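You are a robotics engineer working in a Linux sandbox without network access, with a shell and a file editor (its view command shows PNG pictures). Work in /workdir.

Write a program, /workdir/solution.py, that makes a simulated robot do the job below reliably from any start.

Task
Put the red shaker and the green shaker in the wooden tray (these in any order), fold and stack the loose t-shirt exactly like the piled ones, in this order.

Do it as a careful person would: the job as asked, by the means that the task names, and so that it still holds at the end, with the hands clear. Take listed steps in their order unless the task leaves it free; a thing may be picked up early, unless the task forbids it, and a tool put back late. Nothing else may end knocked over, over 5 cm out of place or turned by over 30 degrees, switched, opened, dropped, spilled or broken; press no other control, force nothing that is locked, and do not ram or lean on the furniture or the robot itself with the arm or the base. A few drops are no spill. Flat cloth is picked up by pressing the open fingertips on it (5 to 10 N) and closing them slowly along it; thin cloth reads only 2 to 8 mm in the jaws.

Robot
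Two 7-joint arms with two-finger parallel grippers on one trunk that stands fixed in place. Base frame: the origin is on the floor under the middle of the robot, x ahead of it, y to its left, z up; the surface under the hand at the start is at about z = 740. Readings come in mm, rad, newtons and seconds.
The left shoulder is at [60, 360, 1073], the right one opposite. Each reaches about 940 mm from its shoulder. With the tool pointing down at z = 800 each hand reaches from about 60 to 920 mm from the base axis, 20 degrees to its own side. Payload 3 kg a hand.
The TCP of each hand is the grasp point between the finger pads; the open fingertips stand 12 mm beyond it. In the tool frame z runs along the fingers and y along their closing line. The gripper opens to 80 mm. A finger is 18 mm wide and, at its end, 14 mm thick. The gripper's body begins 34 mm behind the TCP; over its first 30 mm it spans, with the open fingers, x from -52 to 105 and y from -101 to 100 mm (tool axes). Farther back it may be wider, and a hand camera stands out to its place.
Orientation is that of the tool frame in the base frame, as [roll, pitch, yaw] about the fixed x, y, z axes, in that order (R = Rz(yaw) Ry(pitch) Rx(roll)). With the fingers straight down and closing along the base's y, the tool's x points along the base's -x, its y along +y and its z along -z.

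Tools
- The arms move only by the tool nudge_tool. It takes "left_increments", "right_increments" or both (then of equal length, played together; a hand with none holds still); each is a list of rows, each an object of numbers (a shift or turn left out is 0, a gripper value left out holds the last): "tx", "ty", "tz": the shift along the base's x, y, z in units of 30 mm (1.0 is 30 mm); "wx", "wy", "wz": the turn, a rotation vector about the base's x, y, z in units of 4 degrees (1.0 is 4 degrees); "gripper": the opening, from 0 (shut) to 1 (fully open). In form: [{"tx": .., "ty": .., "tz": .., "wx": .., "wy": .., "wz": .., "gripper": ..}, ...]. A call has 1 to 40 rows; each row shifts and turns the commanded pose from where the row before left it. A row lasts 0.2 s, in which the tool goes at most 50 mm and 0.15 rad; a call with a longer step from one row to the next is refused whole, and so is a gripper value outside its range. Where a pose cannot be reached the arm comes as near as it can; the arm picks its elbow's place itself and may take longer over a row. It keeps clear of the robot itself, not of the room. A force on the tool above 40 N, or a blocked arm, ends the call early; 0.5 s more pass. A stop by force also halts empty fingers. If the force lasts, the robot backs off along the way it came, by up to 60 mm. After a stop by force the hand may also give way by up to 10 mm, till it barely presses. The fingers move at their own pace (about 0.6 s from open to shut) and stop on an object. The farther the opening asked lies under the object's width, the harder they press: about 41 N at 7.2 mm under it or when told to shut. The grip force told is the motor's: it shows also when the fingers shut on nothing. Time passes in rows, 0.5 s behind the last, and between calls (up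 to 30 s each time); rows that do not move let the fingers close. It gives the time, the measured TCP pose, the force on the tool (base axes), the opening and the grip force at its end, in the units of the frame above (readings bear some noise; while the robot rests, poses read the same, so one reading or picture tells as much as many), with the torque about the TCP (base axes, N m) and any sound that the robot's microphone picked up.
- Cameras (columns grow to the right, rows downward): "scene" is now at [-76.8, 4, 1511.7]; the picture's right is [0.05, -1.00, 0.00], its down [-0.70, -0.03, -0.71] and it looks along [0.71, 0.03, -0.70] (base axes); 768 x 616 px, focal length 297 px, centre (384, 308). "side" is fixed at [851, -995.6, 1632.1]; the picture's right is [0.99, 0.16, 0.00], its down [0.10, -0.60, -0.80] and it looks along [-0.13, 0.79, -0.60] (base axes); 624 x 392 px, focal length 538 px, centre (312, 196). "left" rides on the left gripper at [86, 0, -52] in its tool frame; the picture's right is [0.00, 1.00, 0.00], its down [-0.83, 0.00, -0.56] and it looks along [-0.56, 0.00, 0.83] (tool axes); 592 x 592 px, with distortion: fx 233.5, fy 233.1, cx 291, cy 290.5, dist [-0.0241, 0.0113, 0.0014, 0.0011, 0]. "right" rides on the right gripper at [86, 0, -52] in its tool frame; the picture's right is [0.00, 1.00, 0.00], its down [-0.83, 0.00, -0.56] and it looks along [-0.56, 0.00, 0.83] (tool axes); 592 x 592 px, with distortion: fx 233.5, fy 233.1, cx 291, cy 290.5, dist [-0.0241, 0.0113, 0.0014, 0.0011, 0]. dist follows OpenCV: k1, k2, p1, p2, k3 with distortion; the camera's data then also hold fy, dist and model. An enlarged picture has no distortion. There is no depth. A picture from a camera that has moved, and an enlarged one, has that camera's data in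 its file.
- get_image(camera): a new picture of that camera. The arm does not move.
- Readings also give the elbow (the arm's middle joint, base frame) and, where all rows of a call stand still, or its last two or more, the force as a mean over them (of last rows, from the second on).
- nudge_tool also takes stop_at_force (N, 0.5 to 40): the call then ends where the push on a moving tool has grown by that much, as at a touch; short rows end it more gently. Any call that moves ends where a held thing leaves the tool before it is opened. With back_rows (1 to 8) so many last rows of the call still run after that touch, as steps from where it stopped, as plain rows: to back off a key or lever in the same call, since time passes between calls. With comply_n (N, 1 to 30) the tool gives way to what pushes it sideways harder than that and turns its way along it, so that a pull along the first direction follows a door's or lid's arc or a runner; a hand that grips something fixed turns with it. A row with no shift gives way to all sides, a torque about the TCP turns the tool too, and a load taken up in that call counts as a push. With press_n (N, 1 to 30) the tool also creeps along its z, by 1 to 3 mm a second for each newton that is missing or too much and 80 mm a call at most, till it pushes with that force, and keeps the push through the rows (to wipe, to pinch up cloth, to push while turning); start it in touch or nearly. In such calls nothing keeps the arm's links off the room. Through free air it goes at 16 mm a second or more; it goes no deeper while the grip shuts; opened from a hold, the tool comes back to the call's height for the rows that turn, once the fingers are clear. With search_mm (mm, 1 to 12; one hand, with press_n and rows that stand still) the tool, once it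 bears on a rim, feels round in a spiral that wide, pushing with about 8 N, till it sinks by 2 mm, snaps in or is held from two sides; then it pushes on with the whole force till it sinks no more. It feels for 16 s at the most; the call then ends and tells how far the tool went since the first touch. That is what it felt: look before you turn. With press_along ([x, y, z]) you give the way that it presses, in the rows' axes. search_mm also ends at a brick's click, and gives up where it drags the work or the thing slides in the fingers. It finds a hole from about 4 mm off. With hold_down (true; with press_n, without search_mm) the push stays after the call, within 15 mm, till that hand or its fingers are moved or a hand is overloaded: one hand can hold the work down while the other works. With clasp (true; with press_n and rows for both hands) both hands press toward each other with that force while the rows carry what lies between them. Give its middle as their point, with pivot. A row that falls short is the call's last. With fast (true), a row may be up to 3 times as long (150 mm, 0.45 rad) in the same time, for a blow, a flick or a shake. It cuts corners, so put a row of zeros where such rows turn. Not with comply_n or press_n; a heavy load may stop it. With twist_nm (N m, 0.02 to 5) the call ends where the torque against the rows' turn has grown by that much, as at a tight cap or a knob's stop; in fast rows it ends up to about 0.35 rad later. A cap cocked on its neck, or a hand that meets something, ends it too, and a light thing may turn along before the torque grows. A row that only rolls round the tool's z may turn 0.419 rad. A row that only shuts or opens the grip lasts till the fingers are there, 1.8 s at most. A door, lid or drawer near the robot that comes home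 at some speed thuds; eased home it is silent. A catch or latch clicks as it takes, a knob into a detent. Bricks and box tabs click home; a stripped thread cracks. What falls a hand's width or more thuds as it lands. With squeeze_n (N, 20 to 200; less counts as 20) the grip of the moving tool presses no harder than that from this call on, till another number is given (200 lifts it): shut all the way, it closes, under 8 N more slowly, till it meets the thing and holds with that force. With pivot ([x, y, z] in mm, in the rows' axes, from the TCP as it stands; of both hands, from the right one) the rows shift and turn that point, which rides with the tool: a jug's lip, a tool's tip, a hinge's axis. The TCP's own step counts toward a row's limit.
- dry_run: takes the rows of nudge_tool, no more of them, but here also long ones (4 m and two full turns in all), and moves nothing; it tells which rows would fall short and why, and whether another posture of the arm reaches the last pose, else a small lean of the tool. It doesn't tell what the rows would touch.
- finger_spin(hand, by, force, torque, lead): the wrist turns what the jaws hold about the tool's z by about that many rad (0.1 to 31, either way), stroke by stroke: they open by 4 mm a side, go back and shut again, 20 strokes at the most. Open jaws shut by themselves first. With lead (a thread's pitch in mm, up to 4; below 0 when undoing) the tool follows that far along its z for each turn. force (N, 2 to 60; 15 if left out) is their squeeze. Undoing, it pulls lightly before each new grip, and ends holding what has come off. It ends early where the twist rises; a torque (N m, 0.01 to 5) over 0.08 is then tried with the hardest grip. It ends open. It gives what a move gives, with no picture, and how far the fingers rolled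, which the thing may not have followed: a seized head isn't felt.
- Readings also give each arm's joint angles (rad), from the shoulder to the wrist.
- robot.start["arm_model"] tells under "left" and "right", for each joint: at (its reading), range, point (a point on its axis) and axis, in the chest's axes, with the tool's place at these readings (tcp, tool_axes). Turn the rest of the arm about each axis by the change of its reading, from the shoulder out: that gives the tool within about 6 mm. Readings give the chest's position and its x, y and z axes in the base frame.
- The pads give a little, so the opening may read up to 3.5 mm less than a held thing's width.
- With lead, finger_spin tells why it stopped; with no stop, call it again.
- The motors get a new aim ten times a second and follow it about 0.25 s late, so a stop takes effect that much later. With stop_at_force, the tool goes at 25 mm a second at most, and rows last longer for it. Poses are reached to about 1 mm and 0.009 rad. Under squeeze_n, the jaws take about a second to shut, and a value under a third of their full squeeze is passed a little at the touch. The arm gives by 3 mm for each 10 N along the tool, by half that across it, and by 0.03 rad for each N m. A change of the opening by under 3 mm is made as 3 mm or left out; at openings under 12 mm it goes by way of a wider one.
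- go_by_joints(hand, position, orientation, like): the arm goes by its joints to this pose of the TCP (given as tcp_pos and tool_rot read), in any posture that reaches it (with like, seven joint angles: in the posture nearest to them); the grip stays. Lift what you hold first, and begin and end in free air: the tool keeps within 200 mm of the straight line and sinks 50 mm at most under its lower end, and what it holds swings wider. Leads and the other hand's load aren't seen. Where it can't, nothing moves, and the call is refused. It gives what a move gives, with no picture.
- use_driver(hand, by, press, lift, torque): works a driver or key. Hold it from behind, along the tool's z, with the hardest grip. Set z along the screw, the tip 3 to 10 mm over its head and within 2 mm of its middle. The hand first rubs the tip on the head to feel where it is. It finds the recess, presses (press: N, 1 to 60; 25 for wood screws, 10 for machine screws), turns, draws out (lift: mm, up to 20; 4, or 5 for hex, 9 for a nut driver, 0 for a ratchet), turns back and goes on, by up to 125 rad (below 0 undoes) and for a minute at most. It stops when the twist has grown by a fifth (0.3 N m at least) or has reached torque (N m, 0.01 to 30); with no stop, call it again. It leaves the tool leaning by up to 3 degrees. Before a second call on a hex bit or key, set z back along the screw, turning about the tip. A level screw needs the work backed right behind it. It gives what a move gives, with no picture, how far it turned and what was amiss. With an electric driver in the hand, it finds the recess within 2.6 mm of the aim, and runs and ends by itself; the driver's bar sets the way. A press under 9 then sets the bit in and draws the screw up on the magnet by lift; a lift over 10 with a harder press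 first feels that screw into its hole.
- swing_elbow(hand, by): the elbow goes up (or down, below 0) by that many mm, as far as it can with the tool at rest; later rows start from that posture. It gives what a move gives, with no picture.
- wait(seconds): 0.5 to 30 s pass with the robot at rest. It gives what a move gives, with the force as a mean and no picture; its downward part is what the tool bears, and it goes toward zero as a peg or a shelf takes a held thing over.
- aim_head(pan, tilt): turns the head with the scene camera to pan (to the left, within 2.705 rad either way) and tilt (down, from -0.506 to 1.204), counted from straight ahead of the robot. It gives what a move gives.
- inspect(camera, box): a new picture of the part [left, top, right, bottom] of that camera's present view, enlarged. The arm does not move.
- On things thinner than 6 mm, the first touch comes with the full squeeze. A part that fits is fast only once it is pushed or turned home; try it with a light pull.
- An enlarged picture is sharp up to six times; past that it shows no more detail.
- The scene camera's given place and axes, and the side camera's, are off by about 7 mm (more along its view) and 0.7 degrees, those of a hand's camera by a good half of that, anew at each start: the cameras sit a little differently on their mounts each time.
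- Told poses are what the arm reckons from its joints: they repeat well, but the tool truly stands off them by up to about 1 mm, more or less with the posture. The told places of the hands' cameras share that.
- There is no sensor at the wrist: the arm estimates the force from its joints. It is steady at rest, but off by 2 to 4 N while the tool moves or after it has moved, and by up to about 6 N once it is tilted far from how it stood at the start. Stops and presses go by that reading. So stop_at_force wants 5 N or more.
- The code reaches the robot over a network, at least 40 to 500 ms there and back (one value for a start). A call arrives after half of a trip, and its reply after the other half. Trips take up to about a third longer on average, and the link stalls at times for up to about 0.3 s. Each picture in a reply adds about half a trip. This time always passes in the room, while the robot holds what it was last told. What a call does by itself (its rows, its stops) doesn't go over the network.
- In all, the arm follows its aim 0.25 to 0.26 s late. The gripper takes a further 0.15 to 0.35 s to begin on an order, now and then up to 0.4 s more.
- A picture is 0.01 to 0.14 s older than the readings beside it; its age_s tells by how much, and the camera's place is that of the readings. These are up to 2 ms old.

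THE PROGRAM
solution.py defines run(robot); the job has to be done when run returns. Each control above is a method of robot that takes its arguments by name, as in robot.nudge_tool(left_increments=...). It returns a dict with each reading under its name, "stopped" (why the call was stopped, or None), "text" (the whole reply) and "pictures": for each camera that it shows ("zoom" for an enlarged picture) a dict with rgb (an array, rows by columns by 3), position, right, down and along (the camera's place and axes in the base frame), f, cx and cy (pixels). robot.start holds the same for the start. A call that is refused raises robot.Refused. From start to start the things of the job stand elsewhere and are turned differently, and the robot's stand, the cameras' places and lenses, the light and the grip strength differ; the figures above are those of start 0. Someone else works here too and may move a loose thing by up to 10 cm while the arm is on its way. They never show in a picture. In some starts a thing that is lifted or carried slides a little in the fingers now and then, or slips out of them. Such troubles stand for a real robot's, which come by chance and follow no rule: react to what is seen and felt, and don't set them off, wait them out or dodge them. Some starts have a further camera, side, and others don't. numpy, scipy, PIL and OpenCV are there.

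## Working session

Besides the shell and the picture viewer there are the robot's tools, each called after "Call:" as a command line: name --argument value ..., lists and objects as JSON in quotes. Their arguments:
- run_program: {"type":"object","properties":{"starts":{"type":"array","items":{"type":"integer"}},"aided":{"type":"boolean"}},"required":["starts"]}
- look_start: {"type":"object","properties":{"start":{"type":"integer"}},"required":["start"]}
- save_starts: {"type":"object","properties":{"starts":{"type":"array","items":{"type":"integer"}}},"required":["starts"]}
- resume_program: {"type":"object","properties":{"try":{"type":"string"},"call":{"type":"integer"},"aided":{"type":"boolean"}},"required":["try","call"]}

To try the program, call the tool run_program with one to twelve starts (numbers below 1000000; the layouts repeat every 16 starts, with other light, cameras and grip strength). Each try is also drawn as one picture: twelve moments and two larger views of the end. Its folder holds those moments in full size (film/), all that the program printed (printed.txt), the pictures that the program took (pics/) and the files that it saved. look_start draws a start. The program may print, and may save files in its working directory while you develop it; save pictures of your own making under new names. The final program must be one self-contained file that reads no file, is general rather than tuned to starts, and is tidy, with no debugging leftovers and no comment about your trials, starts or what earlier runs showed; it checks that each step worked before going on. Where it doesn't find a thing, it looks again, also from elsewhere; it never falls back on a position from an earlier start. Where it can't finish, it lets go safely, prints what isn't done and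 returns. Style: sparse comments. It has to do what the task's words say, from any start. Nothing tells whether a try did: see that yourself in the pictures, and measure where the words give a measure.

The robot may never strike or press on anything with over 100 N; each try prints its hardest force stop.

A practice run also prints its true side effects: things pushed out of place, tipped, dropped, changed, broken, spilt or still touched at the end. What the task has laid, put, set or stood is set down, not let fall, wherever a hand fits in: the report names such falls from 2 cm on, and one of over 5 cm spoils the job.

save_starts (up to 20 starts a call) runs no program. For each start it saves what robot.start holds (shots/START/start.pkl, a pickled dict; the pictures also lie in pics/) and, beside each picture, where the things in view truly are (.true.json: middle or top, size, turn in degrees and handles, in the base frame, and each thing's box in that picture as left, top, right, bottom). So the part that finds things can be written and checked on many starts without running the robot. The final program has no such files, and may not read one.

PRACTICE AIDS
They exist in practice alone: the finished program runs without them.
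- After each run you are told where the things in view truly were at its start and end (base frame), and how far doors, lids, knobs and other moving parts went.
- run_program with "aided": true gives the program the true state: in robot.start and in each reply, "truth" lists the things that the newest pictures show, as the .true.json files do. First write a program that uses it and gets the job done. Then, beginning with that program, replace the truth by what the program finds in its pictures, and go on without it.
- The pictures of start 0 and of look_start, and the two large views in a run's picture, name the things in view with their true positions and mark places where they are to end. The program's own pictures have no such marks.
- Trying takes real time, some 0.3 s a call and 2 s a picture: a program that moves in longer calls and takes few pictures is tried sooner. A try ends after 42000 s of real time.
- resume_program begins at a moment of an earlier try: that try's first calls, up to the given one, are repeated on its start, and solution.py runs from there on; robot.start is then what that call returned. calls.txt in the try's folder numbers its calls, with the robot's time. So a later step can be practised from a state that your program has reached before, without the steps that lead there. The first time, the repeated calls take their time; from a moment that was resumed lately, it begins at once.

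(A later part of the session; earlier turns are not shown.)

```bash
cd /workdir && ls -la src dev && wc -l src/*.py && cat dev/build.sh && cat src/a_core.py
```

```text
dev:
total 116
drwxr-xr-x  2 agent agent 4096 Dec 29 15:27 .
drwxr-xr-x 10 agent agent 4096 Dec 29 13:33 ..
-rwxr-xr-x  1 agent agent  191 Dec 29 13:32 build.sh
-rw-r--r--  1 agent agent  852 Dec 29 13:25 cs.py
-rw-r--r--  1 agent agent 1026 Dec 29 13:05 e1.py
-rw-r--r--  1 agent agent 1149 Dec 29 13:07 e2.py
-rw-r--r--  1 agent agent 1080 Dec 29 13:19 e3.py
-rw-r--r--  1 agent agent 1043 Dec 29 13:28 e4.py
-rw-r--r--  1 agent agent  147 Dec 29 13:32 e5.py
-rw-r--r--  1 agent agent 3747 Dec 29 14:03 e6.py
-rw-r--r--  1 agent agent 1891 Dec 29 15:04 e7.py
-rwxr-xr-x  1 agent agent  393 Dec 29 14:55 lg.sh
-rw-r--r--  1 agent agent 2266 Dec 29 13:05 lib0.py
-rw-r--r--  1 agent agent 6772 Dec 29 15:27 mock.py
-rw-r--r--  1 agent agent  539 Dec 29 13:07 mont.py
-rw-r--r--  1 agent agent 1127 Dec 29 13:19 o1.py
-rw-r--r--  1 agent agent 1858 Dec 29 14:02 ortho.py
-rw-r--r--  1 agent agent  671 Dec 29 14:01 t1.py
-rw-r--r--  1 agent agent 1051 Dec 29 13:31 t_cal.py
-rw-r--r--  1 agent agent  586 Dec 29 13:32 t_col.py
-rw-r--r--  1 agent agent 1176 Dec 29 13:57 t_edge.py
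-rw-r--r--  1 agent agent 1894 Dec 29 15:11 t_fit.py
-rw-r--r--  1 agent agent  851 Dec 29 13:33 t_map.py
-rw-r--r--  1 agent agent 1243 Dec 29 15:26 t_pile.py
-rw-r--r--  1 agent agent 1336 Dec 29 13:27 t_sh.py
-rw-r--r--  1 agent agent  321 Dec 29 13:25 truth.py
-rw-r--r--  1 agent agent  926 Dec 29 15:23 x.py
-rw-r--r--  1 agent agent  749 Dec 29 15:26 xlib.py

src:
total 100
drwxr-xr-x  2 agent agent  4096 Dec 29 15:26 .
drwxr-xr-x 10 agent agent  4096 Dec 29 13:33 ..
-rw-r--r--  1 agent agent  5268 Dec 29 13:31 a2_calib.py
-rw-r--r--  1 agent agent 14570 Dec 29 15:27 a_core.py
-rw-r--r--  1 agent agent  5954 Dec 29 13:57 b_shakers.py
-rw-r--r--  1 agent agent 14344 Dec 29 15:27 c_bench.py
-rw-r--r--  1 agent agent  8559 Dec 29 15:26 d_shape.py
-rw-r--r--  1 agent agent 10380 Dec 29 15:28 e_cloth.py
-rw-r--r--  1 agent agent 16271 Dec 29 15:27 f_shirt.py
-rw-r--r--  1 agent agent  1862 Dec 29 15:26 z_dev.py
  108 src/a2_calib.py
  329 src/a_core.py
  109 src/b_shakers.py
  266 src/c_bench.py
  158 src/d_shape.py
  190 src/e_cloth.py
  277 src/f_shirt.py
   25 src/z_dev.py
 1462 total
#!/bin/bash
cd /workdir; cat src/a_core.py src/a2_calib.py src/b_shakers.py src/c_bench.py $(ls src/[d-x]_*.py 2>/dev/null) src/z_dev.py "$@" > solution.py; python3 -m py_compile solution.py
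"""Puts two egg shakers in a tray, then spreads, folds and stacks a t-shirt."""
import math
import re
import pickle, time  # DEV

import cv2
import numpy as np
from scipy import ndimage, optimize, spatial
from scipy.spatial.transform import Rotation

HANDS = ('left', 'right')
SIDE = {'left': 1.0, 'right': -1.0}
OTHER = {'left': 'right', 'right': 'left'}
FINGERTIP = 12.0
FULL_OPENING = 80.0
ROW_TIME, ROW_SHIFT, ROW_TURN = 0.2, 48.0, 0.145
ARM_LENGTH, HAND_LENGTH, WRIST_OFFSET = 719.0, 207.0, 88.0
COMPASS = np.array([(math.cos(a), math.sin(a)) for a in np.linspace(0, 2 * math.pi, 48, endpoint=False)])
HAND_HULL = np.array([(x, y, z) for x in (-52, 45) for y in (-101, -50, 0, 50, 101) for z in (-34, -110)]
                     + [(x, y, z) for x, z in ((85, -34), (108, -50), (108, -80)) for y in (-25, 25)]
                     + [(x, y, -280) for x in (-60, 60) for y in (-60, 60)], float)


class Trouble(Exception):
    """A step did not work out."""


def unit(v):
    v = np.asarray(v, float)
    return v / max(np.linalg.norm(v), 1e-9)


def heading(angle):
    return np.array([math.cos(angle), math.sin(angle)])


def angle_of(v):
    return math.atan2(v[1], v[0])


def leftward(v):
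    return np.array([-v[1], v[0]])


def wrap(angle, period=2 * math.pi):
    return (angle + period / 2) % period - period / 2


def pose(xy, z, yaw=0.0, lean=(0.0, 0.0)):
    """Fingers down, closing along y turned by yaw, then leant so that they point towards lean (rad)."""
    return np.array([xy[0], xy[1], z, yaw, lean[0], lean[1]], float)


def shifted(p, xy=(0.0, 0.0), z=0.0):
    return p + np.array([xy[0], xy[1], z, 0.0, 0.0, 0.0])


def rotation(p):
    return (Rotation.from_rotvec([p[5], -p[4], 0.0]) * Rotation.from_euler('z', p[3])
            * Rotation.from_euler('y', math.pi))


# ---------------------------------------------------------------- arms

class Arms:
    """Plays paths of poses on both arms and keeps track of what they were told."""

    def __init__(self, robot):
        self.robot = robot
        self.state = dict(robot.start)
        chest = np.array(self.state['chest position'])
        self.shoulder = {h: chest + np.array(robot.start['arm_model'][h]['point'][0]) for h in HANDS}
        self.aim = {h: self.measured(h, 0.0) for h in HANDS}
        self.mounts = {}

    def note(self, reply):
        self.state.update(reply)
        return reply

    def opening(self, hand):
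        return self.state[hand + '_opening']

    def force(self, hand):
        return np.array(self.state[hand + '_wrist_force'])

    def measured(self, hand, near_yaw):
        turn = Rotation.from_euler('xyz', self.state[hand + '_tool_rot'])
        along = turn.apply([0, 0, 1])
        lean = unit(along[:2]) * math.acos(np.clip(-along[2], -1, 1))
        upright = Rotation.from_rotvec([lean[1], -lean[0], 0.0]).inv() * turn
        yaw = near_yaw + wrap(angle_of(upright.apply([-1, 0, 0])) - near_yaw)
        tcp = self.state[hand + '_tcp_pos']
        return pose(tcp, tcp[2], yaw, lean)

    def bearing(self, hand, xy):
        return angle_of(np.asarray(xy[:2]) - self.shoulder[hand][:2])

    def slack(self, hand, p):
        """By how many mm the arm is longer than it needs to be for this pose."""
        along = rotation(p).apply([0, 0, 1])
        back = self.shoulder[hand] - (p[:3] - HAND_LENGTH * along)
        wrist = back - WRIST_OFFSET * unit(back - (back @ along) * along)
        return ARM_LENGTH - np.linalg.norm(wrist)

    def yaw_near(self, hand, xy, yaw, wanted, period=math.pi):
        """The yaw equal to the given one (modulo period) that the wrist allows, nearest to the wanted."""
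        middle = self.bearing(hand, xy) - SIDE[hand] * 0.785
        options = [middle + wrap(yaw - middle, period) + k * period for k in (-1, 0, 1)]
        return min(options, key=lambda y: abs(y - wanted) + 100 * max(0.0, abs(y - middle) - 2.6))

    def plan(self, steps):
        """Cuts steps into steps of one row. A step holds poses under 'left' and 'right',
        openings (mm) under 'grip', and a 'speed' or a number of 'rows'."""
        now = {h: self.aim[h] for h in HANDS if any(h in s or h in s.get('grip', ()) for s in steps)}
        path = []
        for step in steps:
            goal = {h: step.get(h, p) for h, p in now.items()}
            shift = max(np.linalg.norm(goal[h][:3] - p[:3]) for h, p in now.items())
            per_row = min(ROW_SHIFT, step.get('speed', math.inf) * ROW_TIME)
            count = max(step.get('rows', 1), math.ceil(shift / per_row - 1e-6))
            count = max(count, math.ceil(max(np.abs(goal[h] - p)[3:].max() for h, p in now.items()) / ROW_TURN - 1e-6))
            while max(self.row_turn(p, goal[h], count) for h, p in now.items()) > ROW_TURN + 0.003:
                count += 1
            for k in range(1, count + 1):
                path.append({h: p + (goal[h] - p) * k / count for h, p in now.items()})
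            path[-count]['grip'] = step.get('grip', {})
            now = goal
        return path

    def rows(self, path):
        rows = {}
        for hand in (h for h in HANDS if h in path[0]):
            poses = [self.aim[hand]] + [step[hand] for step in path]
            rows[hand + '_increments'] = [self.row(a, b) for a, b in zip(poses, poses[1:])]
            for row, step in zip(rows[hand + '_increments'], path):
                if hand in step.get('grip', ()):
                    row['gripper'] = min(1.0, step['grip'][hand] / FULL_OPENING)
        return rows

    def feasible(self, *steps):
        try:
            text = self.robot.dry_run(**self.rows(self.plan(steps)[:40]))['text']
        except self.robot.Refused:
            return False
        log('dry', text[:300])  # DEV
        return 'short by' not in text

    def arrived(self, hand, p, within=5.0):
        found = self.measured(hand, p[3])
        return np.linalg.norm(found[:3] - p[:3]) < within and np.abs(found[3:] - p[3:]).max() < within / 50

    def play(self, *steps, **options):
        """Gives the reason if the robot stopped on the way. Past a row that falls short, it goes on."""
        path = self.plan(steps)
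        while path:
            lead = self.plan(path[:1])
            part = (lead + path[1:])[:40]
            reply = self.note(self.robot.nudge_tool(**self.rows(part), **options))
            short = re.search(r'as far as the arm can: rows? (\d+)', reply['text'])
            done = min(int(short.group(1)), len(part)) if short else len(part)
            for hand in (h for h in HANDS if h in part[0]):
                told = part[done - 1][hand]
                if short or reply['stopped'] or np.abs(told - self.measured(hand, told[3]))[:3].max() > 6: log(hand, 'told', told, 'off', self.measured(hand, told[3]) - told, (reply['stopped'] or '')[:110], [l[60:] for l in reply['text'].split('\n') if 'reach' in l and hand in l[:6]])  # DEV
                astray = short or reply['stopped'] or 'press_n' in options
                self.aim[hand] = self.measured(hand, told[3]) if astray else told
            if reply['stopped']:
                return reply['stopped']
            path = path[max(1, done - len(lead) + 1):]
        return None

    def unwind(self, hand, p, joints):
        """Takes up a pose anew, in the posture nearest to these joint angles."""
        try:
            self.note(self.robot.go_by_joints(hand=hand, position=p[:3].tolist(), like=joints.tolist(),
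                                              orientation=rotation(p).as_euler('xyz').tolist()))
        except self.robot.Refused as e:
            log('unwind refused', e)  # DEV
            return
        self.aim[hand] = p if self.arrived(hand, p, 2) else self.measured(hand, p[3])

    @staticmethod
    def row(a, b):
        turn = np.degrees((rotation(b) * rotation(a).inv()).as_rotvec()) / 4
        values = [*((b[:3] - a[:3]) / 30), *turn]
        return {k: float(v) for k, v in zip(('tx', 'ty', 'tz', 'wx', 'wy', 'wz'), values) if abs(v) > 1e-7}

    @staticmethod
    def row_turn(a, b, count):
        turns = [rotation(a + (b - a) * k / count) for k in range(count + 1)]
        return max((q * p.inv()).magnitude() for p, q in zip(turns, turns[1:]))

    def picture(self, camera, box=None):
        if box is None:
            reply = self.robot.get_image(camera=camera)
        else:
            reply = self.robot.inspect(camera=camera, box=[int(round(v)) for v in box])
        data = self.note(reply)['pictures'][camera if box is None else 'zoom']
        keep(self, data, camera)  # DEV
        picture = Picture(data)
        if camera in self.mounts:
            picture.origin, picture.axes = picture.corrected(self.mounts[camera])
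        return picture


# ---------------------------------------------------------------- pictures

class Picture:
    """A camera picture with its geometry and its colours, balanced on the grey things in it."""

    def __init__(self, data):
        self.rgb = np.asarray(data['rgb'])
        self.origin = np.array(data['position'], float)
        self.axes = np.array([data['right'], data['down'], data['along']], float)
        self.focal = np.array([data['f'], data.get('fy', data['f'])], float)
        self.centre = np.array([data['cx'], data['cy']], float)
        self.dist = np.array(data.get('dist', [0.0] * 5), float)
        self.size = np.array(self.rgb.shape[1::-1])
        level = np.log(cv2.GaussianBlur(self.rgb.astype(np.float32), (0, 0), 0.8) + 6)
        warm, blueless = level[..., 0] - level[..., 1], level[..., 1] - level[..., 2]
        grey = (np.hypot(warm, blueless) < 0.22) & (self.rgb.max(2) < 235) & (self.rgb.min(2) > 30)
        if grey.sum() > 500:
            warm, blueless = warm - np.median(warm[grey]), blueless - np.median(blueless[grey])
        self.warm, self.blueless, self.light = warm, blueless, level.mean(2)

    def corrected(self, error):
        return self.origin + error[:3] @ self.axes, Rotation.from_rotvec(error[3:]).as_matrix() @ self.axes

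    def colour(self, name):
        a, b = self.warm, self.blueless
        if name == 'red':
            return (a > 0.55) & (b < 0.5 * a - 0.05)
        if name == 'green':
            return (a < -0.25) & (b > 0.15)
        if name == 'yellow':
            glare = np.interp(self.rgb[..., 1], [190, 215, 238, 250], [0.33, 0.22, 0.2, 0.09])
            return (b - a > glare) & (a > -0.1) & (self.rgb[..., 2] < 228)
        if name == 'print':
            return (a > 0.33) & (b < a + 0.05)
        if name == 'brown':
            return (a > 0.16) & (a < 0.8) & (b > 0.04) & (b < 1.3 * a + 0.1)
        return np.hypot(a, b) < 0.17

    def bend(self, q):
        k1, k2, p1, p2, k3 = self.dist
        x, y = q[..., 0], q[..., 1]
        r = np.minimum(x * x + y * y, 4.0)
        return np.stack([x * k + 2 * p1 * x * y + p2 * (r + 2 * x * x),
                         y * k + p1 * (r + 2 * y * y) + 2 * p2 * x * y], -1)

    def project(self, points):
        local = (np.asarray(points, float) - self.origin) @ self.axes.T
        return self.bend(local[..., :2] / np.maximum(local[..., 2:], 1e-3)) * self.focal + self.centre

    def rays(self, pixels):
        bent = (np.asarray(pixels, float) - self.centre) / self.focal
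        q = bent.copy()
        for _ in range(5):
            q += bent - self.bend(q)
        return np.concatenate([q, np.ones_like(q[..., :1])], -1) @ self.axes

    def on_level(self, pixels, z):
        rays = self.rays(pixels)
        reach = (z - self.origin[2]) / np.minimum(rays[..., 2:], -1e-3)
        return self.origin[:2] + rays[..., :2] * reach

    def onto_level(self, points, z):
        """Where points in space seem to lie on the level z."""
        away = np.asarray(points, float) - self.origin
        return self.origin[:2] + away[..., :2] * (z - self.origin[2]) / away[..., 2:]

    def box_round(self, points):
        pixels = self.project(points)
        return [*np.clip(pixels.min(0), 0, self.size - 9), *np.clip(pixels.max(0), 8, self.size - 1)]

    def blobs(self, mask, z, least=20):
        """The outlines of a mask's patches, in the picture and on the level z."""
        mask = cv2.morphologyEx(mask.astype(np.uint8), cv2.MORPH_OPEN, np.ones((3, 3), np.uint8))
        found = cv2.findContours(mask, cv2.RETR_EXTERNAL, cv2.CHAIN_APPROX_NONE)[0]
        return [Blob(self, c[:, 0], z) for c in found if cv2.contourArea(c) >= least]


class Blob:
    def __init__(self, picture, pixels, z):
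        self.picture, self.pixels, self.z = picture, pixels, z
        self.outline = picture.on_level(pixels, z)
        points = self.outline.astype(np.float32)
        moments = cv2.moments(points)
        self.area = max(abs(moments['m00']), 1e-6)
        self.centre = np.array([moments['m10'], moments['m01']]) / (moments['m00'] or 1e-6)
        self.solidity = self.area / max(cv2.contourArea(cv2.convexHull(points)), 1e-6)
        self.whole = bool(pixels.min() > 0 and (pixels.max(0) < picture.size - 1).all())

    def filled(self):
        mask = np.zeros(self.picture.rgb.shape[:2], np.uint8)
        return cv2.fillPoly(mask, [self.pixels], 1)

    def share_inside(self, mask):
        hull = cv2.fillPoly(np.zeros(mask.shape, np.uint8), [cv2.convexHull(self.pixels)], 1)
        return mask[hull > 0].mean()

    def share_around(self, mask):
        inner = cv2.dilate(self.filled(), np.ones((7, 7), np.uint8))
        return mask[cv2.dilate(inner, np.ones((7, 7), np.uint8)) > inner].mean()

    def misfit(self, points):
        """By how much the hull of points in space seems to stand out from the outline, all round."""
        return (self.picture.onto_level(points, self.z) @ COMPASS.T).max(0) - (self.outline @ COMPASS.T).max(0)

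    def fit(self, model, guess):
        """Fits the hull of model(parameters) to the outline; gives them and the misfit."""
        result = optimize.least_squares(lambda v: self.misfit(model(v)), guess, loss='soft_l1', f_scale=1.5,
                                        max_nfev=40)
        return result.x, float(np.sqrt(np.mean(result.fun ** 2)))


def placed(local, xy, angle, z=0.0):
    """Points given along and across a direction, put at xy."""
    local = np.asarray(local, float)
    world = local.copy()
    world[..., :2] = xy + local[..., :1] * heading(angle) + local[..., 1:2] * leftward(heading(angle))
    world[..., 2:] += z
    return world


def relative(points, xy, angle):
    away = np.asarray(points, float)[..., :2] - xy
    return np.stack([away @ heading(angle), away @ leftward(heading(angle))], -1)
```

```bash
cd /workdir && cat src/e_cloth.py src/f_shirt.py
```

```text
# ---------------------------------------------------------------- handling cloth

class Cloth:
    """Looks at the shirt, pinches it, carries it and lets it go. A point is x, y and a height above the table."""

    def __init__(self, bench, tray):
        self.bench, self.arms, self.tray = bench, bench.arms, tray
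        self.line, self.twist = 0.0, {}
        bench.park()
        picture = bench.overview()
        self.pile = self.measure_pile(picture)
        self.right, self.left = self.measure_room(picture)
        self.grid = Grid((bench.front + 2, self.right - 150), (bench.back + 20, self.left + 60), 2.0)

    def measure_pile(self, picture):
        bench, arms = self.bench, self.arms
        blob, _ = bench.garments(picture)
        if blob is None:
            raise Trouble('the pile was not found')
        hand = min(HANDS, key=lambda h: np.linalg.norm(blob.centre - arms.shoulder[h][:2]))
        arms.play({hand: pose(blob.centre + [40, 0], bench.table + 350)}, {'rows': 1})
        above = self.patch_at(arms.picture(hand), blob.centre)
        if above is None:
            raise Trouble('the pile was not seen from above')
        return Pile([blob, above], bench.table)

    def patch_at(self, picture, xy):
        blobs = [b for b in picture.blobs(picture.colour('yellow'), self.bench.table + 35, 100)
                 if b.area > 18000 and np.linalg.norm(b.centre - xy) < 140]
        return min(blobs, key=lambda b: np.linalg.norm(b.centre - xy), default=None)

    def measure_room(self, picture):
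        """From where to where along y the table is free beside the pile."""
        bench = self.bench
        bench.map_table(picture)
        grid = bench.grid
        cloth = ndimage.binary_dilation(grid.sample(picture, picture.colour('yellow'), bench.table) > 0.5, iterations=15)
        x, y = grid.xy[:, 0, 0], grid.xy[0, :, 1]
        taken = (~(bench.bare | cloth))[(x > bench.front + 40) & (x < bench.front + 320)].mean(0) > 0.1
        right = self.pile.outline()[:, 1].max()
        return right, y[taken & (y > right + 560)].min(initial=right + 750)

    def shadow(self, picture, thing, height, level):
        box = [(a, b, z) for a, b in (thing.half + 16) * [[1, 1], [1, -1], [-1, 1], [-1, -1]] for z in (0, height)]
        seen = picture.onto_level(placed(box, thing.centre, thing.angle, self.bench.table), level)
        return self.grid.fill(cv2.convexHull(seen.astype(np.float32))[:, 0])

    def head_picture(self):
        corners = [[*self.grid.xy[i, j], self.bench.table] for i in (0, -1) for j in (0, -1)]
        corners += [[*xy, self.bench.table] for xy in self.pile.centre + 190 * COMPASS]
        return self.arms.picture('scene', self.bench.head_view.box_round(corners))

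    def covered(self, picture, level):
        mask = self.grid.sample(picture, picture.colour('yellow') | picture.colour('red'), level) > 0.5
        mask &= ~self.shadow(picture, self.pile, self.pile.height + 5, level)
        mask &= ~self.shadow(picture, self.tray, TRAY_HEIGHT + 15, level)
        return ndimage.binary_closing(ndimage.binary_opening(mask, iterations=2), iterations=3)

    def silhouette(self, mask, printed):
        labels, count = ndimage.label(mask)
        if not count or np.bincount(labels[mask]).max() * self.grid.cell ** 2 < 4000:
            raise Trouble('the loose t-shirt is not in sight')
        mask = ndimage.binary_fill_holes(labels == np.bincount(labels[mask]).argmax())
        printed = self.grid.xy[printed & mask]
        return Silhouette(self.grid, mask, printed if len(printed) > 100 else printed[:0])

    def look(self, thickness=6.0, park=True):
        if park:
            self.bench.park()
        picture, level = self.head_picture(), self.bench.table + thickness / 2
        if park:
            self.pile.follow(self.patch_at(picture, self.pile.centre))
        return self.silhouette(self.covered(picture, level), self.grid.sample(picture, picture.colour('red'), level) > 0.5)

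    def footprint(self, shape):
        """The silhouette without what only seems covered, behind high folds."""
        bench, arms = self.bench, self.arms
        yaw = arms.bearing('left', shape.centre) - 0.95 * math.pi
        arms.play({'left': bench.leant('left', pose(shape.centre, bench.table + 300, yaw))}, {'rows': 1})
        picture = arms.picture('left')
        usable = np.ones(picture.light.shape)
        usable[int(picture.centre[1] + 0.22 * picture.focal[1]):] = 0
        bare = ~self.covered(picture, bench.table + 3) & (self.grid.sample(picture, usable, bench.table + 3) > 0.99)
        return self.silhouette(ndimage.binary_opening(shape.mask & ~bare, iterations=2), np.zeros_like(bare))

    def at(self, hand, point, yaw, lean):
        """The pose with the fingertips at a point."""
        p = pose(point, self.bench.touch[hand] + point[2], yaw, lean)
        along = rotation(p).apply([0, 0, 1])
        p[:3] -= FINGERTIP * (along + [0, 0, 1]) - [0, 0, 6 * math.hypot(*along[:2])]
        return p

    def tip(self, hand):
        p = self.arms.aim[hand]
        return p[:2] + FINGERTIP * rotation(p).apply([0, 0, 1])[:2]

    def hits(self, p):
        hull = p[:3] + rotation(p).apply(HAND_HULL)
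        floor = np.where(hull[:, 0] > self.bench.front - 15, 8.0, -100.0)
        for thing, height in ((self.pile, self.pile.height + 7), (self.tray, TRAY_HEIGHT + 20)):
            floor[(np.abs(relative(hull, thing.centre, thing.angle)) < thing.half + 12).all(1)] = height
        floor[hull[:, 1] > self.left] = 130
        floor[hull[:, 0] > self.bench.back] = 170
        return bool((hull[:, 2] < self.bench.table + floor).any())

    def carrying(self, hand, point, yaw, lean=np.zeros(2)):
        """The pose for holding cloth at a point, leant outward as far as the reach asks and the room allows."""
        outward, p = heading(self.arms.bearing(hand, point)), self.at(hand, point, yaw, lean)
        for more in np.arange(0.05, 0.9, 0.05):
            further = self.at(hand, point, yaw, lean + more * outward)
            if self.arms.slack(hand, p) >= 12 or self.hits(further) or np.linalg.norm(further[4:]) > 0.95:
                break
            p = further
        return p

    def touching(self, hand, xy, yaw, least=0.0, turns=(0.0, 0.2, -0.2, 0.4, -0.4)):
        """A pose with both fingertips on the table, leant by at least so much towards the yaw; None if there is none."""
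        outward = heading(self.arms.bearing(hand, xy))
        options = [(abs(turn) + 0.7 * abs(lean - least) + 3 * askew, turn, lean, askew)
                   for turn in turns for lean in np.arange(-0.6, 0.61, 0.05) for askew in (0.0, 0.08)
                   if lean > least - 0.01 or not least]
        for _, turn, lean, askew in sorted(options):
            across = leftward(heading(yaw + turn))
            p = self.at(hand, [*xy, 0.0], yaw + turn,
                        lean * heading(yaw + turn) + askew * np.sign(across @ outward) * across)
            if self.arms.slack(hand, p) >= 8 and not self.hits(p):
                return p
        return None

    def pair_poses(self, sites, spread=0.0):
        """Poses for pinching at two places, with the fingers closing across the line between them."""
        line = math.pi / 2 + wrap(angle_of(sites['left'] - sites['right']) - math.pi / 2)
        poses = {h: self.touching(h, sites[h], line - math.pi * (h == 'left'), spread) for h in HANDS}
        return poses if -0.45 < line < 3.0 and all(p is not None for p in poses.values()) else None

    def pinch(self, poses, opening, thickness=None):
        """Presses the open fingers on the cloth and shuts them; gives whether they hold it."""
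        arms = self.arms

        def above(height):
            return {h: shifted(p, z=height) for h, p in poses.items()}

        way = [{**above(110), 'grip': dict.fromkeys(poses, opening)}]
        if len(poses) == 2:
            way.insert(0, {h: shifted(p, (0, 110 * SIDE[h]), 170) for h, p in poses.items()})
        if thickness is None:
            arms.play(*way, above(35))
            arms.play(above(-4), stop_at_force=6)
        else:
            arms.play(*way, above(thickness + 25), {**above(thickness + 1), 'speed': 60})
        if any(np.linalg.norm(arms.measured(h, 0.0)[:2] - p[:2]) > 10 for h, p in poses.items()):
            return False
        log('down', hs(arms, *poses))  # DEV
        arms.play({**{h: arms.aim[h] for h in poses}, 'rows': V.get('settle', 4)}, {'grip': dict.fromkeys(poses, 0)}, {'rows': 1},
                  press_n=V.get('press', 7), squeeze_n=V.get('squeeze', 60))
        log('shut', hs(arms, *poses), 'dz', [round(arms.aim[h][2] - p[2], 1) for h, p in poses.items()])  # DEV
        return self.holds(poses)

    def holds(self, hands=HANDS):
        return all(0.15 < self.arms.opening(h) < 25 for h in hands)

    def join(self):
        """From here on the hands turn with the line between them."""
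        self.line = math.pi / 2 + wrap(angle_of(self.tip('left') - self.tip('right')) - math.pi / 2)
        self.twist = {h: self.arms.aim[h][3] - self.line for h in HANDS}

    def both(self, points, line, **more):
        """The step that takes both hands to these points. Close together, they lean away from each other."""
        spread = np.interp(math.dist(points['left'][:2], points['right'][:2]), [190, 280], [0.33, 0.0])
        step = {}
        for h in HANDS:
            aside = abs(math.cos(line)) * np.interp(points[h][2], [10, 50], [0.0, 0.8])
            lean = -SIDE[h] * spread * (heading(line) + [0.0, aside])
            step[h] = self.carrying(h, points[h], line + self.twist[h], lean)
        return {**step, **more}

    def level(self, middle, line, span, height, **more):
        return self.both({h: [*(middle + SIDE[h] * span / 2 * heading(line)), height] for h in HANDS}, line, **more)

    def reaches(self, step):
        return all(self.arms.slack(h, step[h]) >= 6 for h in HANDS if h in step)

    def let_go(self, sweep=np.zeros(2), opening=30):
        """Opens the fingers and wipes the pinched pleat over in that direction."""
        arms = self.arms
        arms.play({'grip': dict.fromkeys(HANDS, opening)}, {'rows': 1},
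                  {**{h: shifted(arms.aim[h], sweep, 2) for h in HANDS}, 'speed': 80},
                  {**{h: shifted(arms.aim[h], 1.3 * sweep, 70) for h in HANDS}, 'speed': 180}, squeeze_n=200)


# ---------------------------------------------------------------- the shirt

HANG = 520.0
NORTH = math.pi / 2


class ShirtStep:
    """Spreads the shirt, lays it face down with one side folded in, folds the rest and puts it on the pile."""

    def __init__(self, bench, tray):
        self.bench, self.arms, self.cloth = bench, bench.arms, Cloth(bench, tray)
        pile = self.cloth.pile
        self.width, self.length = 2 * pile.half[1] + 5, 2 * pile.half[0] + COLLAR_RISE + 12
        self.origin, self.angle = None, NORTH
        self.near = self.far = self.start = None
        log('pile', pile.centre, pile.angle, pile.half, pile.height, 'room', self.cloth.right, self.cloth.left, 'size', self.width, self.length)  # DEV

    def run(self):
        for _ in range(V.get('rounds', 12)):
            shape = self.cloth.look()
            fit = fit_pattern(shape)
            show(fit, 'any')  # DEV
            hold = self.side_hold(fit) if fit.score > 600 else None
            if hold is None:
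                self.spread(shape, fit)
            elif self.lay_from_side(*hold) and self.fold_far_side() and self.fold_in_half() and self.stack():
                return
            self.put_down()
        raise Trouble('the t-shirt could not be folded')

    def put_down(self):
        """Lowers what a hand may still hold onto the free table and opens."""
        cloth, arms = self.cloth, self.arms
        holding = [h for h in HANDS if cloth.holds([h])]
        if any(arms.aim[h][2] > self.bench.table + 70 for h in holding):
            middle = np.array([self.bench.front + 180, (cloth.right + cloth.left) / 2 - 60])
            high = max(max(arms.aim[h][2] for h in holding) - self.bench.table, 150)
            for height in (high, 70):
                arms.play({**{h: self.bench.parked(h) for h in HANDS},
                           **{h: cloth.carrying(h, [*(middle + [0, 110 * SIDE[h]]), height], -SIDE[h] * NORTH) for h in holding}})
        if min(arms.opening(h) for h in HANDS) < 25:
            cloth.let_go()

    def first_hold(self, shape, fit):
        """Where the left hand takes the shirt: by a shoulder if one shows, else by an end that stands out."""
        places = []
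        if fit.score > 600:
            places = [(fit.site((392, k * 75)), heading(fit.angle)) for k in (1, -1) if fit.seen((415, k * 75), 40) > 0.7]
        shape = self.cloth.footprint(shape)
        tips = sorted(shape.tips(), key=lambda t: 0.4 * t[0][1] - np.linalg.norm(t[0] - shape.centre))
        log('tips', [t[0] for t in tips])  # DEV
        places += [(xy - 22 * way, way) for xy, way in tips] + [(shape.centre, heading(math.pi))]
        for xy, way in places:
            bearing = self.arms.bearing('left', xy)
            outward = way @ heading(bearing) > 0
            p = self.cloth.touching('left', xy, bearing - math.pi * outward, turns=(0.0, 0.2, 0.4))
            if p is not None:
                return p
        raise Trouble('the t-shirt is out of reach')

    def spread(self, shape, fit):
        """Hangs the shirt from one hand, takes its lowest end with the other, pulls it taut and lays it out."""
        cloth, arms, bench = self.cloth, self.arms, self.bench
        if not cloth.pinch({'left': self.first_hold(shape, fit)}, 50):
            return
        x, y = bench.front + 170, cloth.right + 130
        while not cloth.reaches({'left': cloth.carrying('left', [x, y, HANG], -NORTH)}):
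            y += 10
        travel = min(400.0, cloth.left - 130 - y)
        hand = np.array([x, y + travel, HANG + 20 - travel])
        stop = arms.play({'left': shifted(arms.aim['left'], z=50), 'speed': 130},
                         {'left': cloth.carrying('left', [x, y, HANG], -NORTH)}, {'rows': 2},
                         {'left': cloth.carrying('left', hand, -NORTH), 'speed': 200})
        if stop or not cloth.holds(['left']):
            return
        trail = cloth.look(park=False)
        ends = [(xy - 18 * way) for xy, way in trail.tips() if xy[1] < hand[1] - 90]
        ends.sort(key=lambda xy: -np.linalg.norm(xy - hand[:2]))
        log('ends', ends)  # DEV
        poses = [p for p in (cloth.touching('right', xy, NORTH) for xy in ends) if p is not None]
        if not poses or not cloth.pinch({'right': poses[0]}, 46, 5):
            return
        lying = np.linalg.norm(cloth.tip('right') - hand[:2])
        cloth.twist = {'left': -math.pi, 'right': 0.0}
        middle = np.array([bench.front + 150, min((cloth.right + cloth.left) / 2, cloth.right + 345)])
        if arms.play(cloth.level(middle, NORTH, math.hypot(lying, hand[2]) - 10, 390)) or not cloth.holds():
            return
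        arms.play(cloth.level(middle, NORTH, min(lying + hand[2] + 40, 510), 390), stop_at_force=5)
        span = 0.96 * np.linalg.norm(cloth.tip('left') - cloth.tip('right'))
        log('taut', span, lying, hand, hs(arms, *HANDS))  # DEV
        end = np.array([bench.front + 60, middle[1]])
        if cloth.holds() and not arms.play(self.hanging(end, span, 340, 30), {'rows': 2}, cloth.level(end, NORTH, span, 18, speed=200)):
            cloth.let_go(np.array([-10.0, 0.0]), 40)

    def hanging(self, end, span, height, drag):
        """The step to where a lay that ends here begins, as far out as the arms reach."""
        for ahead in np.arange(min(height + drag, self.bench.back - 40 - end[0]), 0, -10):
            step = self.cloth.level(end + [ahead, 0], NORTH, span, height)
            if self.cloth.reaches(step):
                log('touchdown', ahead, 'of', height + drag)  # DEV
                return step
        raise Trouble('the table is out of reach')

    def side_hold(self, fit):
        """Pinches on the fold line of one side, at the hem and at the shoulder; at the hem's corner if only that shows."""
        crease, options = self.width / 2 + V.get('crease', 0), []
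        for k in (1, -1):
            shoulder = np.array([shoulder_line(crease) - 23, k * crease])
            seen = [fit.seen(np.multiply(q, (1, k)), r) for q, r in (((405, 95), 45), (SLEEVE, 60), ((0, 105), 45), ((60, 155), 60))]
            log('side', k, np.array(seen))  # DEV
            if seen[0] < 0.65 or seen[1] < 0.4:
                continue
            clean = seen[2] > 0.75 and seen[3] > 0.6
            if clean:
                hem = fit.site((16, k * crease))
            else:
                corner = fit.place(np.multiply(HEM, (1, k)))
                tips = [xy - 18 * way for xy, way in fit.shape.tips() if np.linalg.norm(xy - corner) < 75]
                if not tips:
                    continue
                hem = min(tips, key=lambda xy: np.linalg.norm(xy - corner))
            poses = self.cloth.pair_poses({'left': fit.site(shoulder), 'right': hem})
            if poses:
                options.append((clean, k < 0, sum(seen), poses))
        if not options:
            return None
        clean, body_near, _, poses = max(options, key=lambda o: o[:3])
        return poses, clean and body_near

    def lay_from_side(self, poses, neat):
        """Lifted on its fold line, the side hangs behind the body; gives whether the shirt then lies face down under it."""
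        cloth, arms = self.cloth, self.arms
        opening = V.get('opening', 32)
        if not cloth.pinch(poses, opening, 4):
            return False
        cloth.join()
        tips = {h: cloth.tip(h) for h in HANDS}
        middle, span = (tips['left'] + tips['right']) / 2, np.linalg.norm(tips['left'] - tips['right']) + V.get('tension', 4)
        hem = max(cloth.right + 110, min(-90.0, cloth.left - 490))
        end = np.array([self.bench.front + 20 + opening / 2, hem + 16 + span / 2])
        depth = self.width / 2 + SLEEVE[1] - opening / 2 + (0 if neat else 15)
        up = [cloth.level(middle, cloth.line, span, 50, speed=140),
              cloth.level((middle + end + [depth, 0]) / 2, (cloth.line + NORTH) / 2, span, 0.8 * depth),
              self.hanging(end, span, depth + 25, V.get('drag', 30))]
        if V.get('shake'): up += [{h: shifted(up[-1][h], (d, 0)) for h in HANDS} for d in (-45, 0, -45, 0)]  # DEV
        if arms.play(*up, {'rows': 2}) or not cloth.holds():
            return False
        face_down = self.print_shows()
        log('hanging', 'neat', neat, 'face down', face_down, span, hs(arms, *HANDS))  # DEV
        if arms.play(cloth.level(end, NORTH, span, V.get('rest', 9), speed=V.get('speed', 200))):
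            return False
        log('laid', hs(arms, *HANDS))  # DEV
        cloth.let_go(np.array([-V.get('sweep', 22.0), 0.0]))
        self.origin, self.angle = np.array([end[0] - opening / 2 + self.width / 2, hem]), NORTH
        return neat and face_down

    def print_shows(self):
        """Whether the shirt, as it hangs from the hands, turns its print to the robot."""
        corners = np.array([[*self.cloth.tip(h), self.arms.aim[h][2] - down] for h, down in
                            (('left', 15), ('right', 15), ('right', 260), ('left', 260))])
        around = corners + [[0, 60, 20], [0, -60, 20], [0, -60, -160], [0, 60, -160]]
        picture = self.arms.picture('scene', self.bench.head_view.box_round(around))
        inside = cv2.fillPoly(np.zeros(picture.light.shape, np.uint8), [picture.project(corners).astype(np.int32)], 1) > 0
        blobs = picture.blobs(picture.colour('red') & inside, self.bench.table)
        on_cloth = sum(b.filled().sum() for b in blobs if b.share_around(picture.colour('yellow')) > 0.3)
        log('print share', on_cloth / inside.sum())  # DEV
        return on_cloth > 0.003 * inside.sum()

    def refit(self, outline, thickness, name):
        """Finds the partly folded shirt near where it was left."""
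        shape = self.cloth.look(thickness)
        middle = placed(resampled(outline)[0], self.origin, self.angle).mean(0)
        origins = [self.origin + shift * (shape.points.mean(0) - middle) for shift in (0, 1)]
        fit = max((Fit(shape, origin, self.angle + turn, outline) for origin in origins for turn in (-0.1, 0, 0.1)),
                  key=lambda f: f.score)
        self.origin, self.angle = fit.origin, fit.angle
        show(fit, name)  # DEV
        return fit

    def fold_over(self, way, flaps, rests, pull):
        """Pulls the pinched edge back a little, turns it over along the given way and lets it go."""
        cloth = self.cloth
        starts = {h: cloth.tip(h) - pull * way for h in HANDS}
        steps = [cloth.both({h: [*starts[h], 4 + min(pull, 100) * 0.6] for h in HANDS}, cloth.line, speed=110)]
        for ahead, up in ((0.5, 0.5), (1.0, 0.97), (1.55, 0.55), (2.0, 0.0)):
            steps.append(cloth.both({h: [*(starts[h] + ahead * flaps[h] * way), up * flaps[h] + rests[h] * ahead / 2]
                                     for h in HANDS}, cloth.line, speed=V.get('fold', 150)))
        if self.arms.play(*steps) or not cloth.holds():
            return False
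        log('folded', hs(self.arms, *HANDS))  # DEV
        cloth.let_go(V.get('sweep', 22.0) * way)
        return True

    def fold_far_side(self):
        cloth, half = self.cloth, self.width / 2
        fit = self.refit(folded_pattern(half), 6, 'one side')
        near = np.array([fit.edge(1, 1, 20, 140), fit.edge(1, 1, 230, 370)])
        log('near crease', near, 'matched', fit.matched.mean(), 'beyond', fit.beyond.max())  # DEV
        if fit.matched.mean() < V.get('flat', 0.6) or not np.all(np.abs(near - half) < 30):
            return False
        opening = V.get('opening', 32)
        local = {'right': np.array([15, 13 - HEM[1]]), 'left': np.array([SLEEVE[0] - 3, 17 - SLEEVE[1]])}
        sites = {h: fit.site(local[h]) for h in HANDS}
        poses = {h: cloth.touching(h, sites[h], fit.angle - math.pi * (h == 'left')) for h in HANDS}
        if any(p is None for p in poses.values()) or not cloth.pinch(poses, opening, 3):
            return False
        cloth.join()
        creases = dict(zip(('right', 'left'), (near - self.width - half) / 2))
        flaps = {h: creases[h] - 2 - local[h][1] - opening / 2 for h in HANDS}
        log('flaps', flaps)  # DEV
        way = leftward(heading(fit.angle))
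        self.origin = self.origin - (opening / 2 + 4) * way
        self.near, self.far = near.mean(), np.mean(list(creases.values()))
        return self.fold_over(way, flaps, {'right': 9, 'left': 15}, 4)

    def end_sites(self, fit, along, low, high):
        """The places for the far (left) and near (right) hand on a line across the folded shirt."""
        far, near = fit.edge(1, -1, low, high), fit.edge(1, 1, low, high)
        log('edges', far, near)  # DEV
        if not abs(near - far - self.width) < 45 or np.isnan(list(along.values())).any():
            return None
        return {'left': fit.place((along['left'], far + 15)), 'right': fit.place((along['right'], near - 15))}

    def fold_in_half(self):
        cloth, opening = self.cloth, V.get('opening', 32) + 4
        fit = self.refit(folded_pattern(self.near, self.far), 10, 'strip')
        hem = {'left': fit.edge(0, -1, self.far + 10, -20), 'right': fit.edge(0, -1, 20, self.near - 10)}
        log('hem', hem, 'matched', fit.matched.mean(), 'beyond', fit.beyond.max())  # DEV
        sites = self.end_sites(fit, {h: hem[h] + 14 for h in HANDS}, 10, 70)
        poses = sites and fit.matched.mean() > V.get('flat', 0.6) and cloth.pair_poses(sites, V.get('spread', 0.35))
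        if not poses or not cloth.pinch(poses, opening, 6):
            return False
        cloth.join()
        way, self.start = heading(fit.angle), NECK[0] - self.length
        flaps = {h: self.start - 5 - hem[h] - 14 - opening / 2 for h in HANDS}
        for pull in range(4, 260, 10):
            if cloth.reaches(cloth.both({h: [*(sites[h] + (2 * flaps[h] + 30 - pull) * way), 18] for h in HANDS}, cloth.line)):
                break
        log('flaps', flaps, 'pull', pull)  # DEV
        self.origin = self.origin - (opening / 2 + pull) * way
        return self.fold_over(way, flaps, dict.fromkeys(HANDS, 18), pull)

    def stack(self):
        cloth, arms, pile = self.cloth, self.arms, self.cloth.pile
        opening = V.get('opening', 32) + 8
        fit = self.refit(folded_pattern(self.near, self.far, self.start), 18, 'packet')
        edge = {'left': fit.edge(0, -1, self.far + 10, -20), 'right': fit.edge(0, -1, 20, self.near - 10)}
        log('fold edge', edge, 'matched', fit.matched.mean(), 'beyond', fit.beyond.max())  # DEV
        sites = self.end_sites(fit, {h: edge[h] + 16 for h in HANDS}, self.start + 15, self.start + 80)
        poses = sites and fit.matched.mean() > V.get('flat', 0.6) and cloth.pair_poses(sites, V.get('spread', 0.35))
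        if not poses or not cloth.pinch(poses, opening, 13):
            return False
        cloth.join()
        tips = {h: cloth.tip(h) for h in HANDS}
        middle, span = (tips['left'] + tips['right']) / 2, np.linalg.norm(tips['left'] - tips['right']) + 2
        hang = NECK[0] - np.mean(list(edge.values())) - V.get('gather', 22)
        line, way = pile.angle + NORTH, heading(pile.angle)
        end = pile.centre + (pile.half[0] + COLLAR_RISE + 4 - hang) * way
        high = pile.height + hang + 25
        for aside in range(0, 150, 10):
            begin = end + (hang + 25 + V.get('overshoot', 10)) * way + aside * heading(arms.bearing('left', end) + math.pi)
            if cloth.reaches(cloth.level(begin, line, span, high)):
                break
        log('stack', 'hang', hang, 'end', end, 'begin', begin, 'aside', aside)  # DEV
        steps = [cloth.level(middle, cloth.line, span, 50, speed=120), cloth.level(middle, cloth.line, span, high, speed=180)]
        steps += [cloth.level(middle + (begin - middle) * k, cloth.line + (line - cloth.line) * min(1, 1.4 * k), span, high, speed=180)
                  for k in (0.25, 0.5, 0.75, 1.0)]
        if arms.play(*steps, {'rows': 2}) or not cloth.holds():
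            return False
        log('over pile', hs(arms, *HANDS)); snap(self.bench, True)  # DEV
        arms.play(cloth.level((begin + end) / 2 - 3 * way, line, span, (high + pile.height + 12) / 2, speed=130),
                  cloth.level(end, line, span, pile.height + 14, speed=130))
        log('on pile', hs(arms, *HANDS))  # DEV
        cloth.let_go(-V.get('sweep', 22.0) * way, 36)
        return True
```

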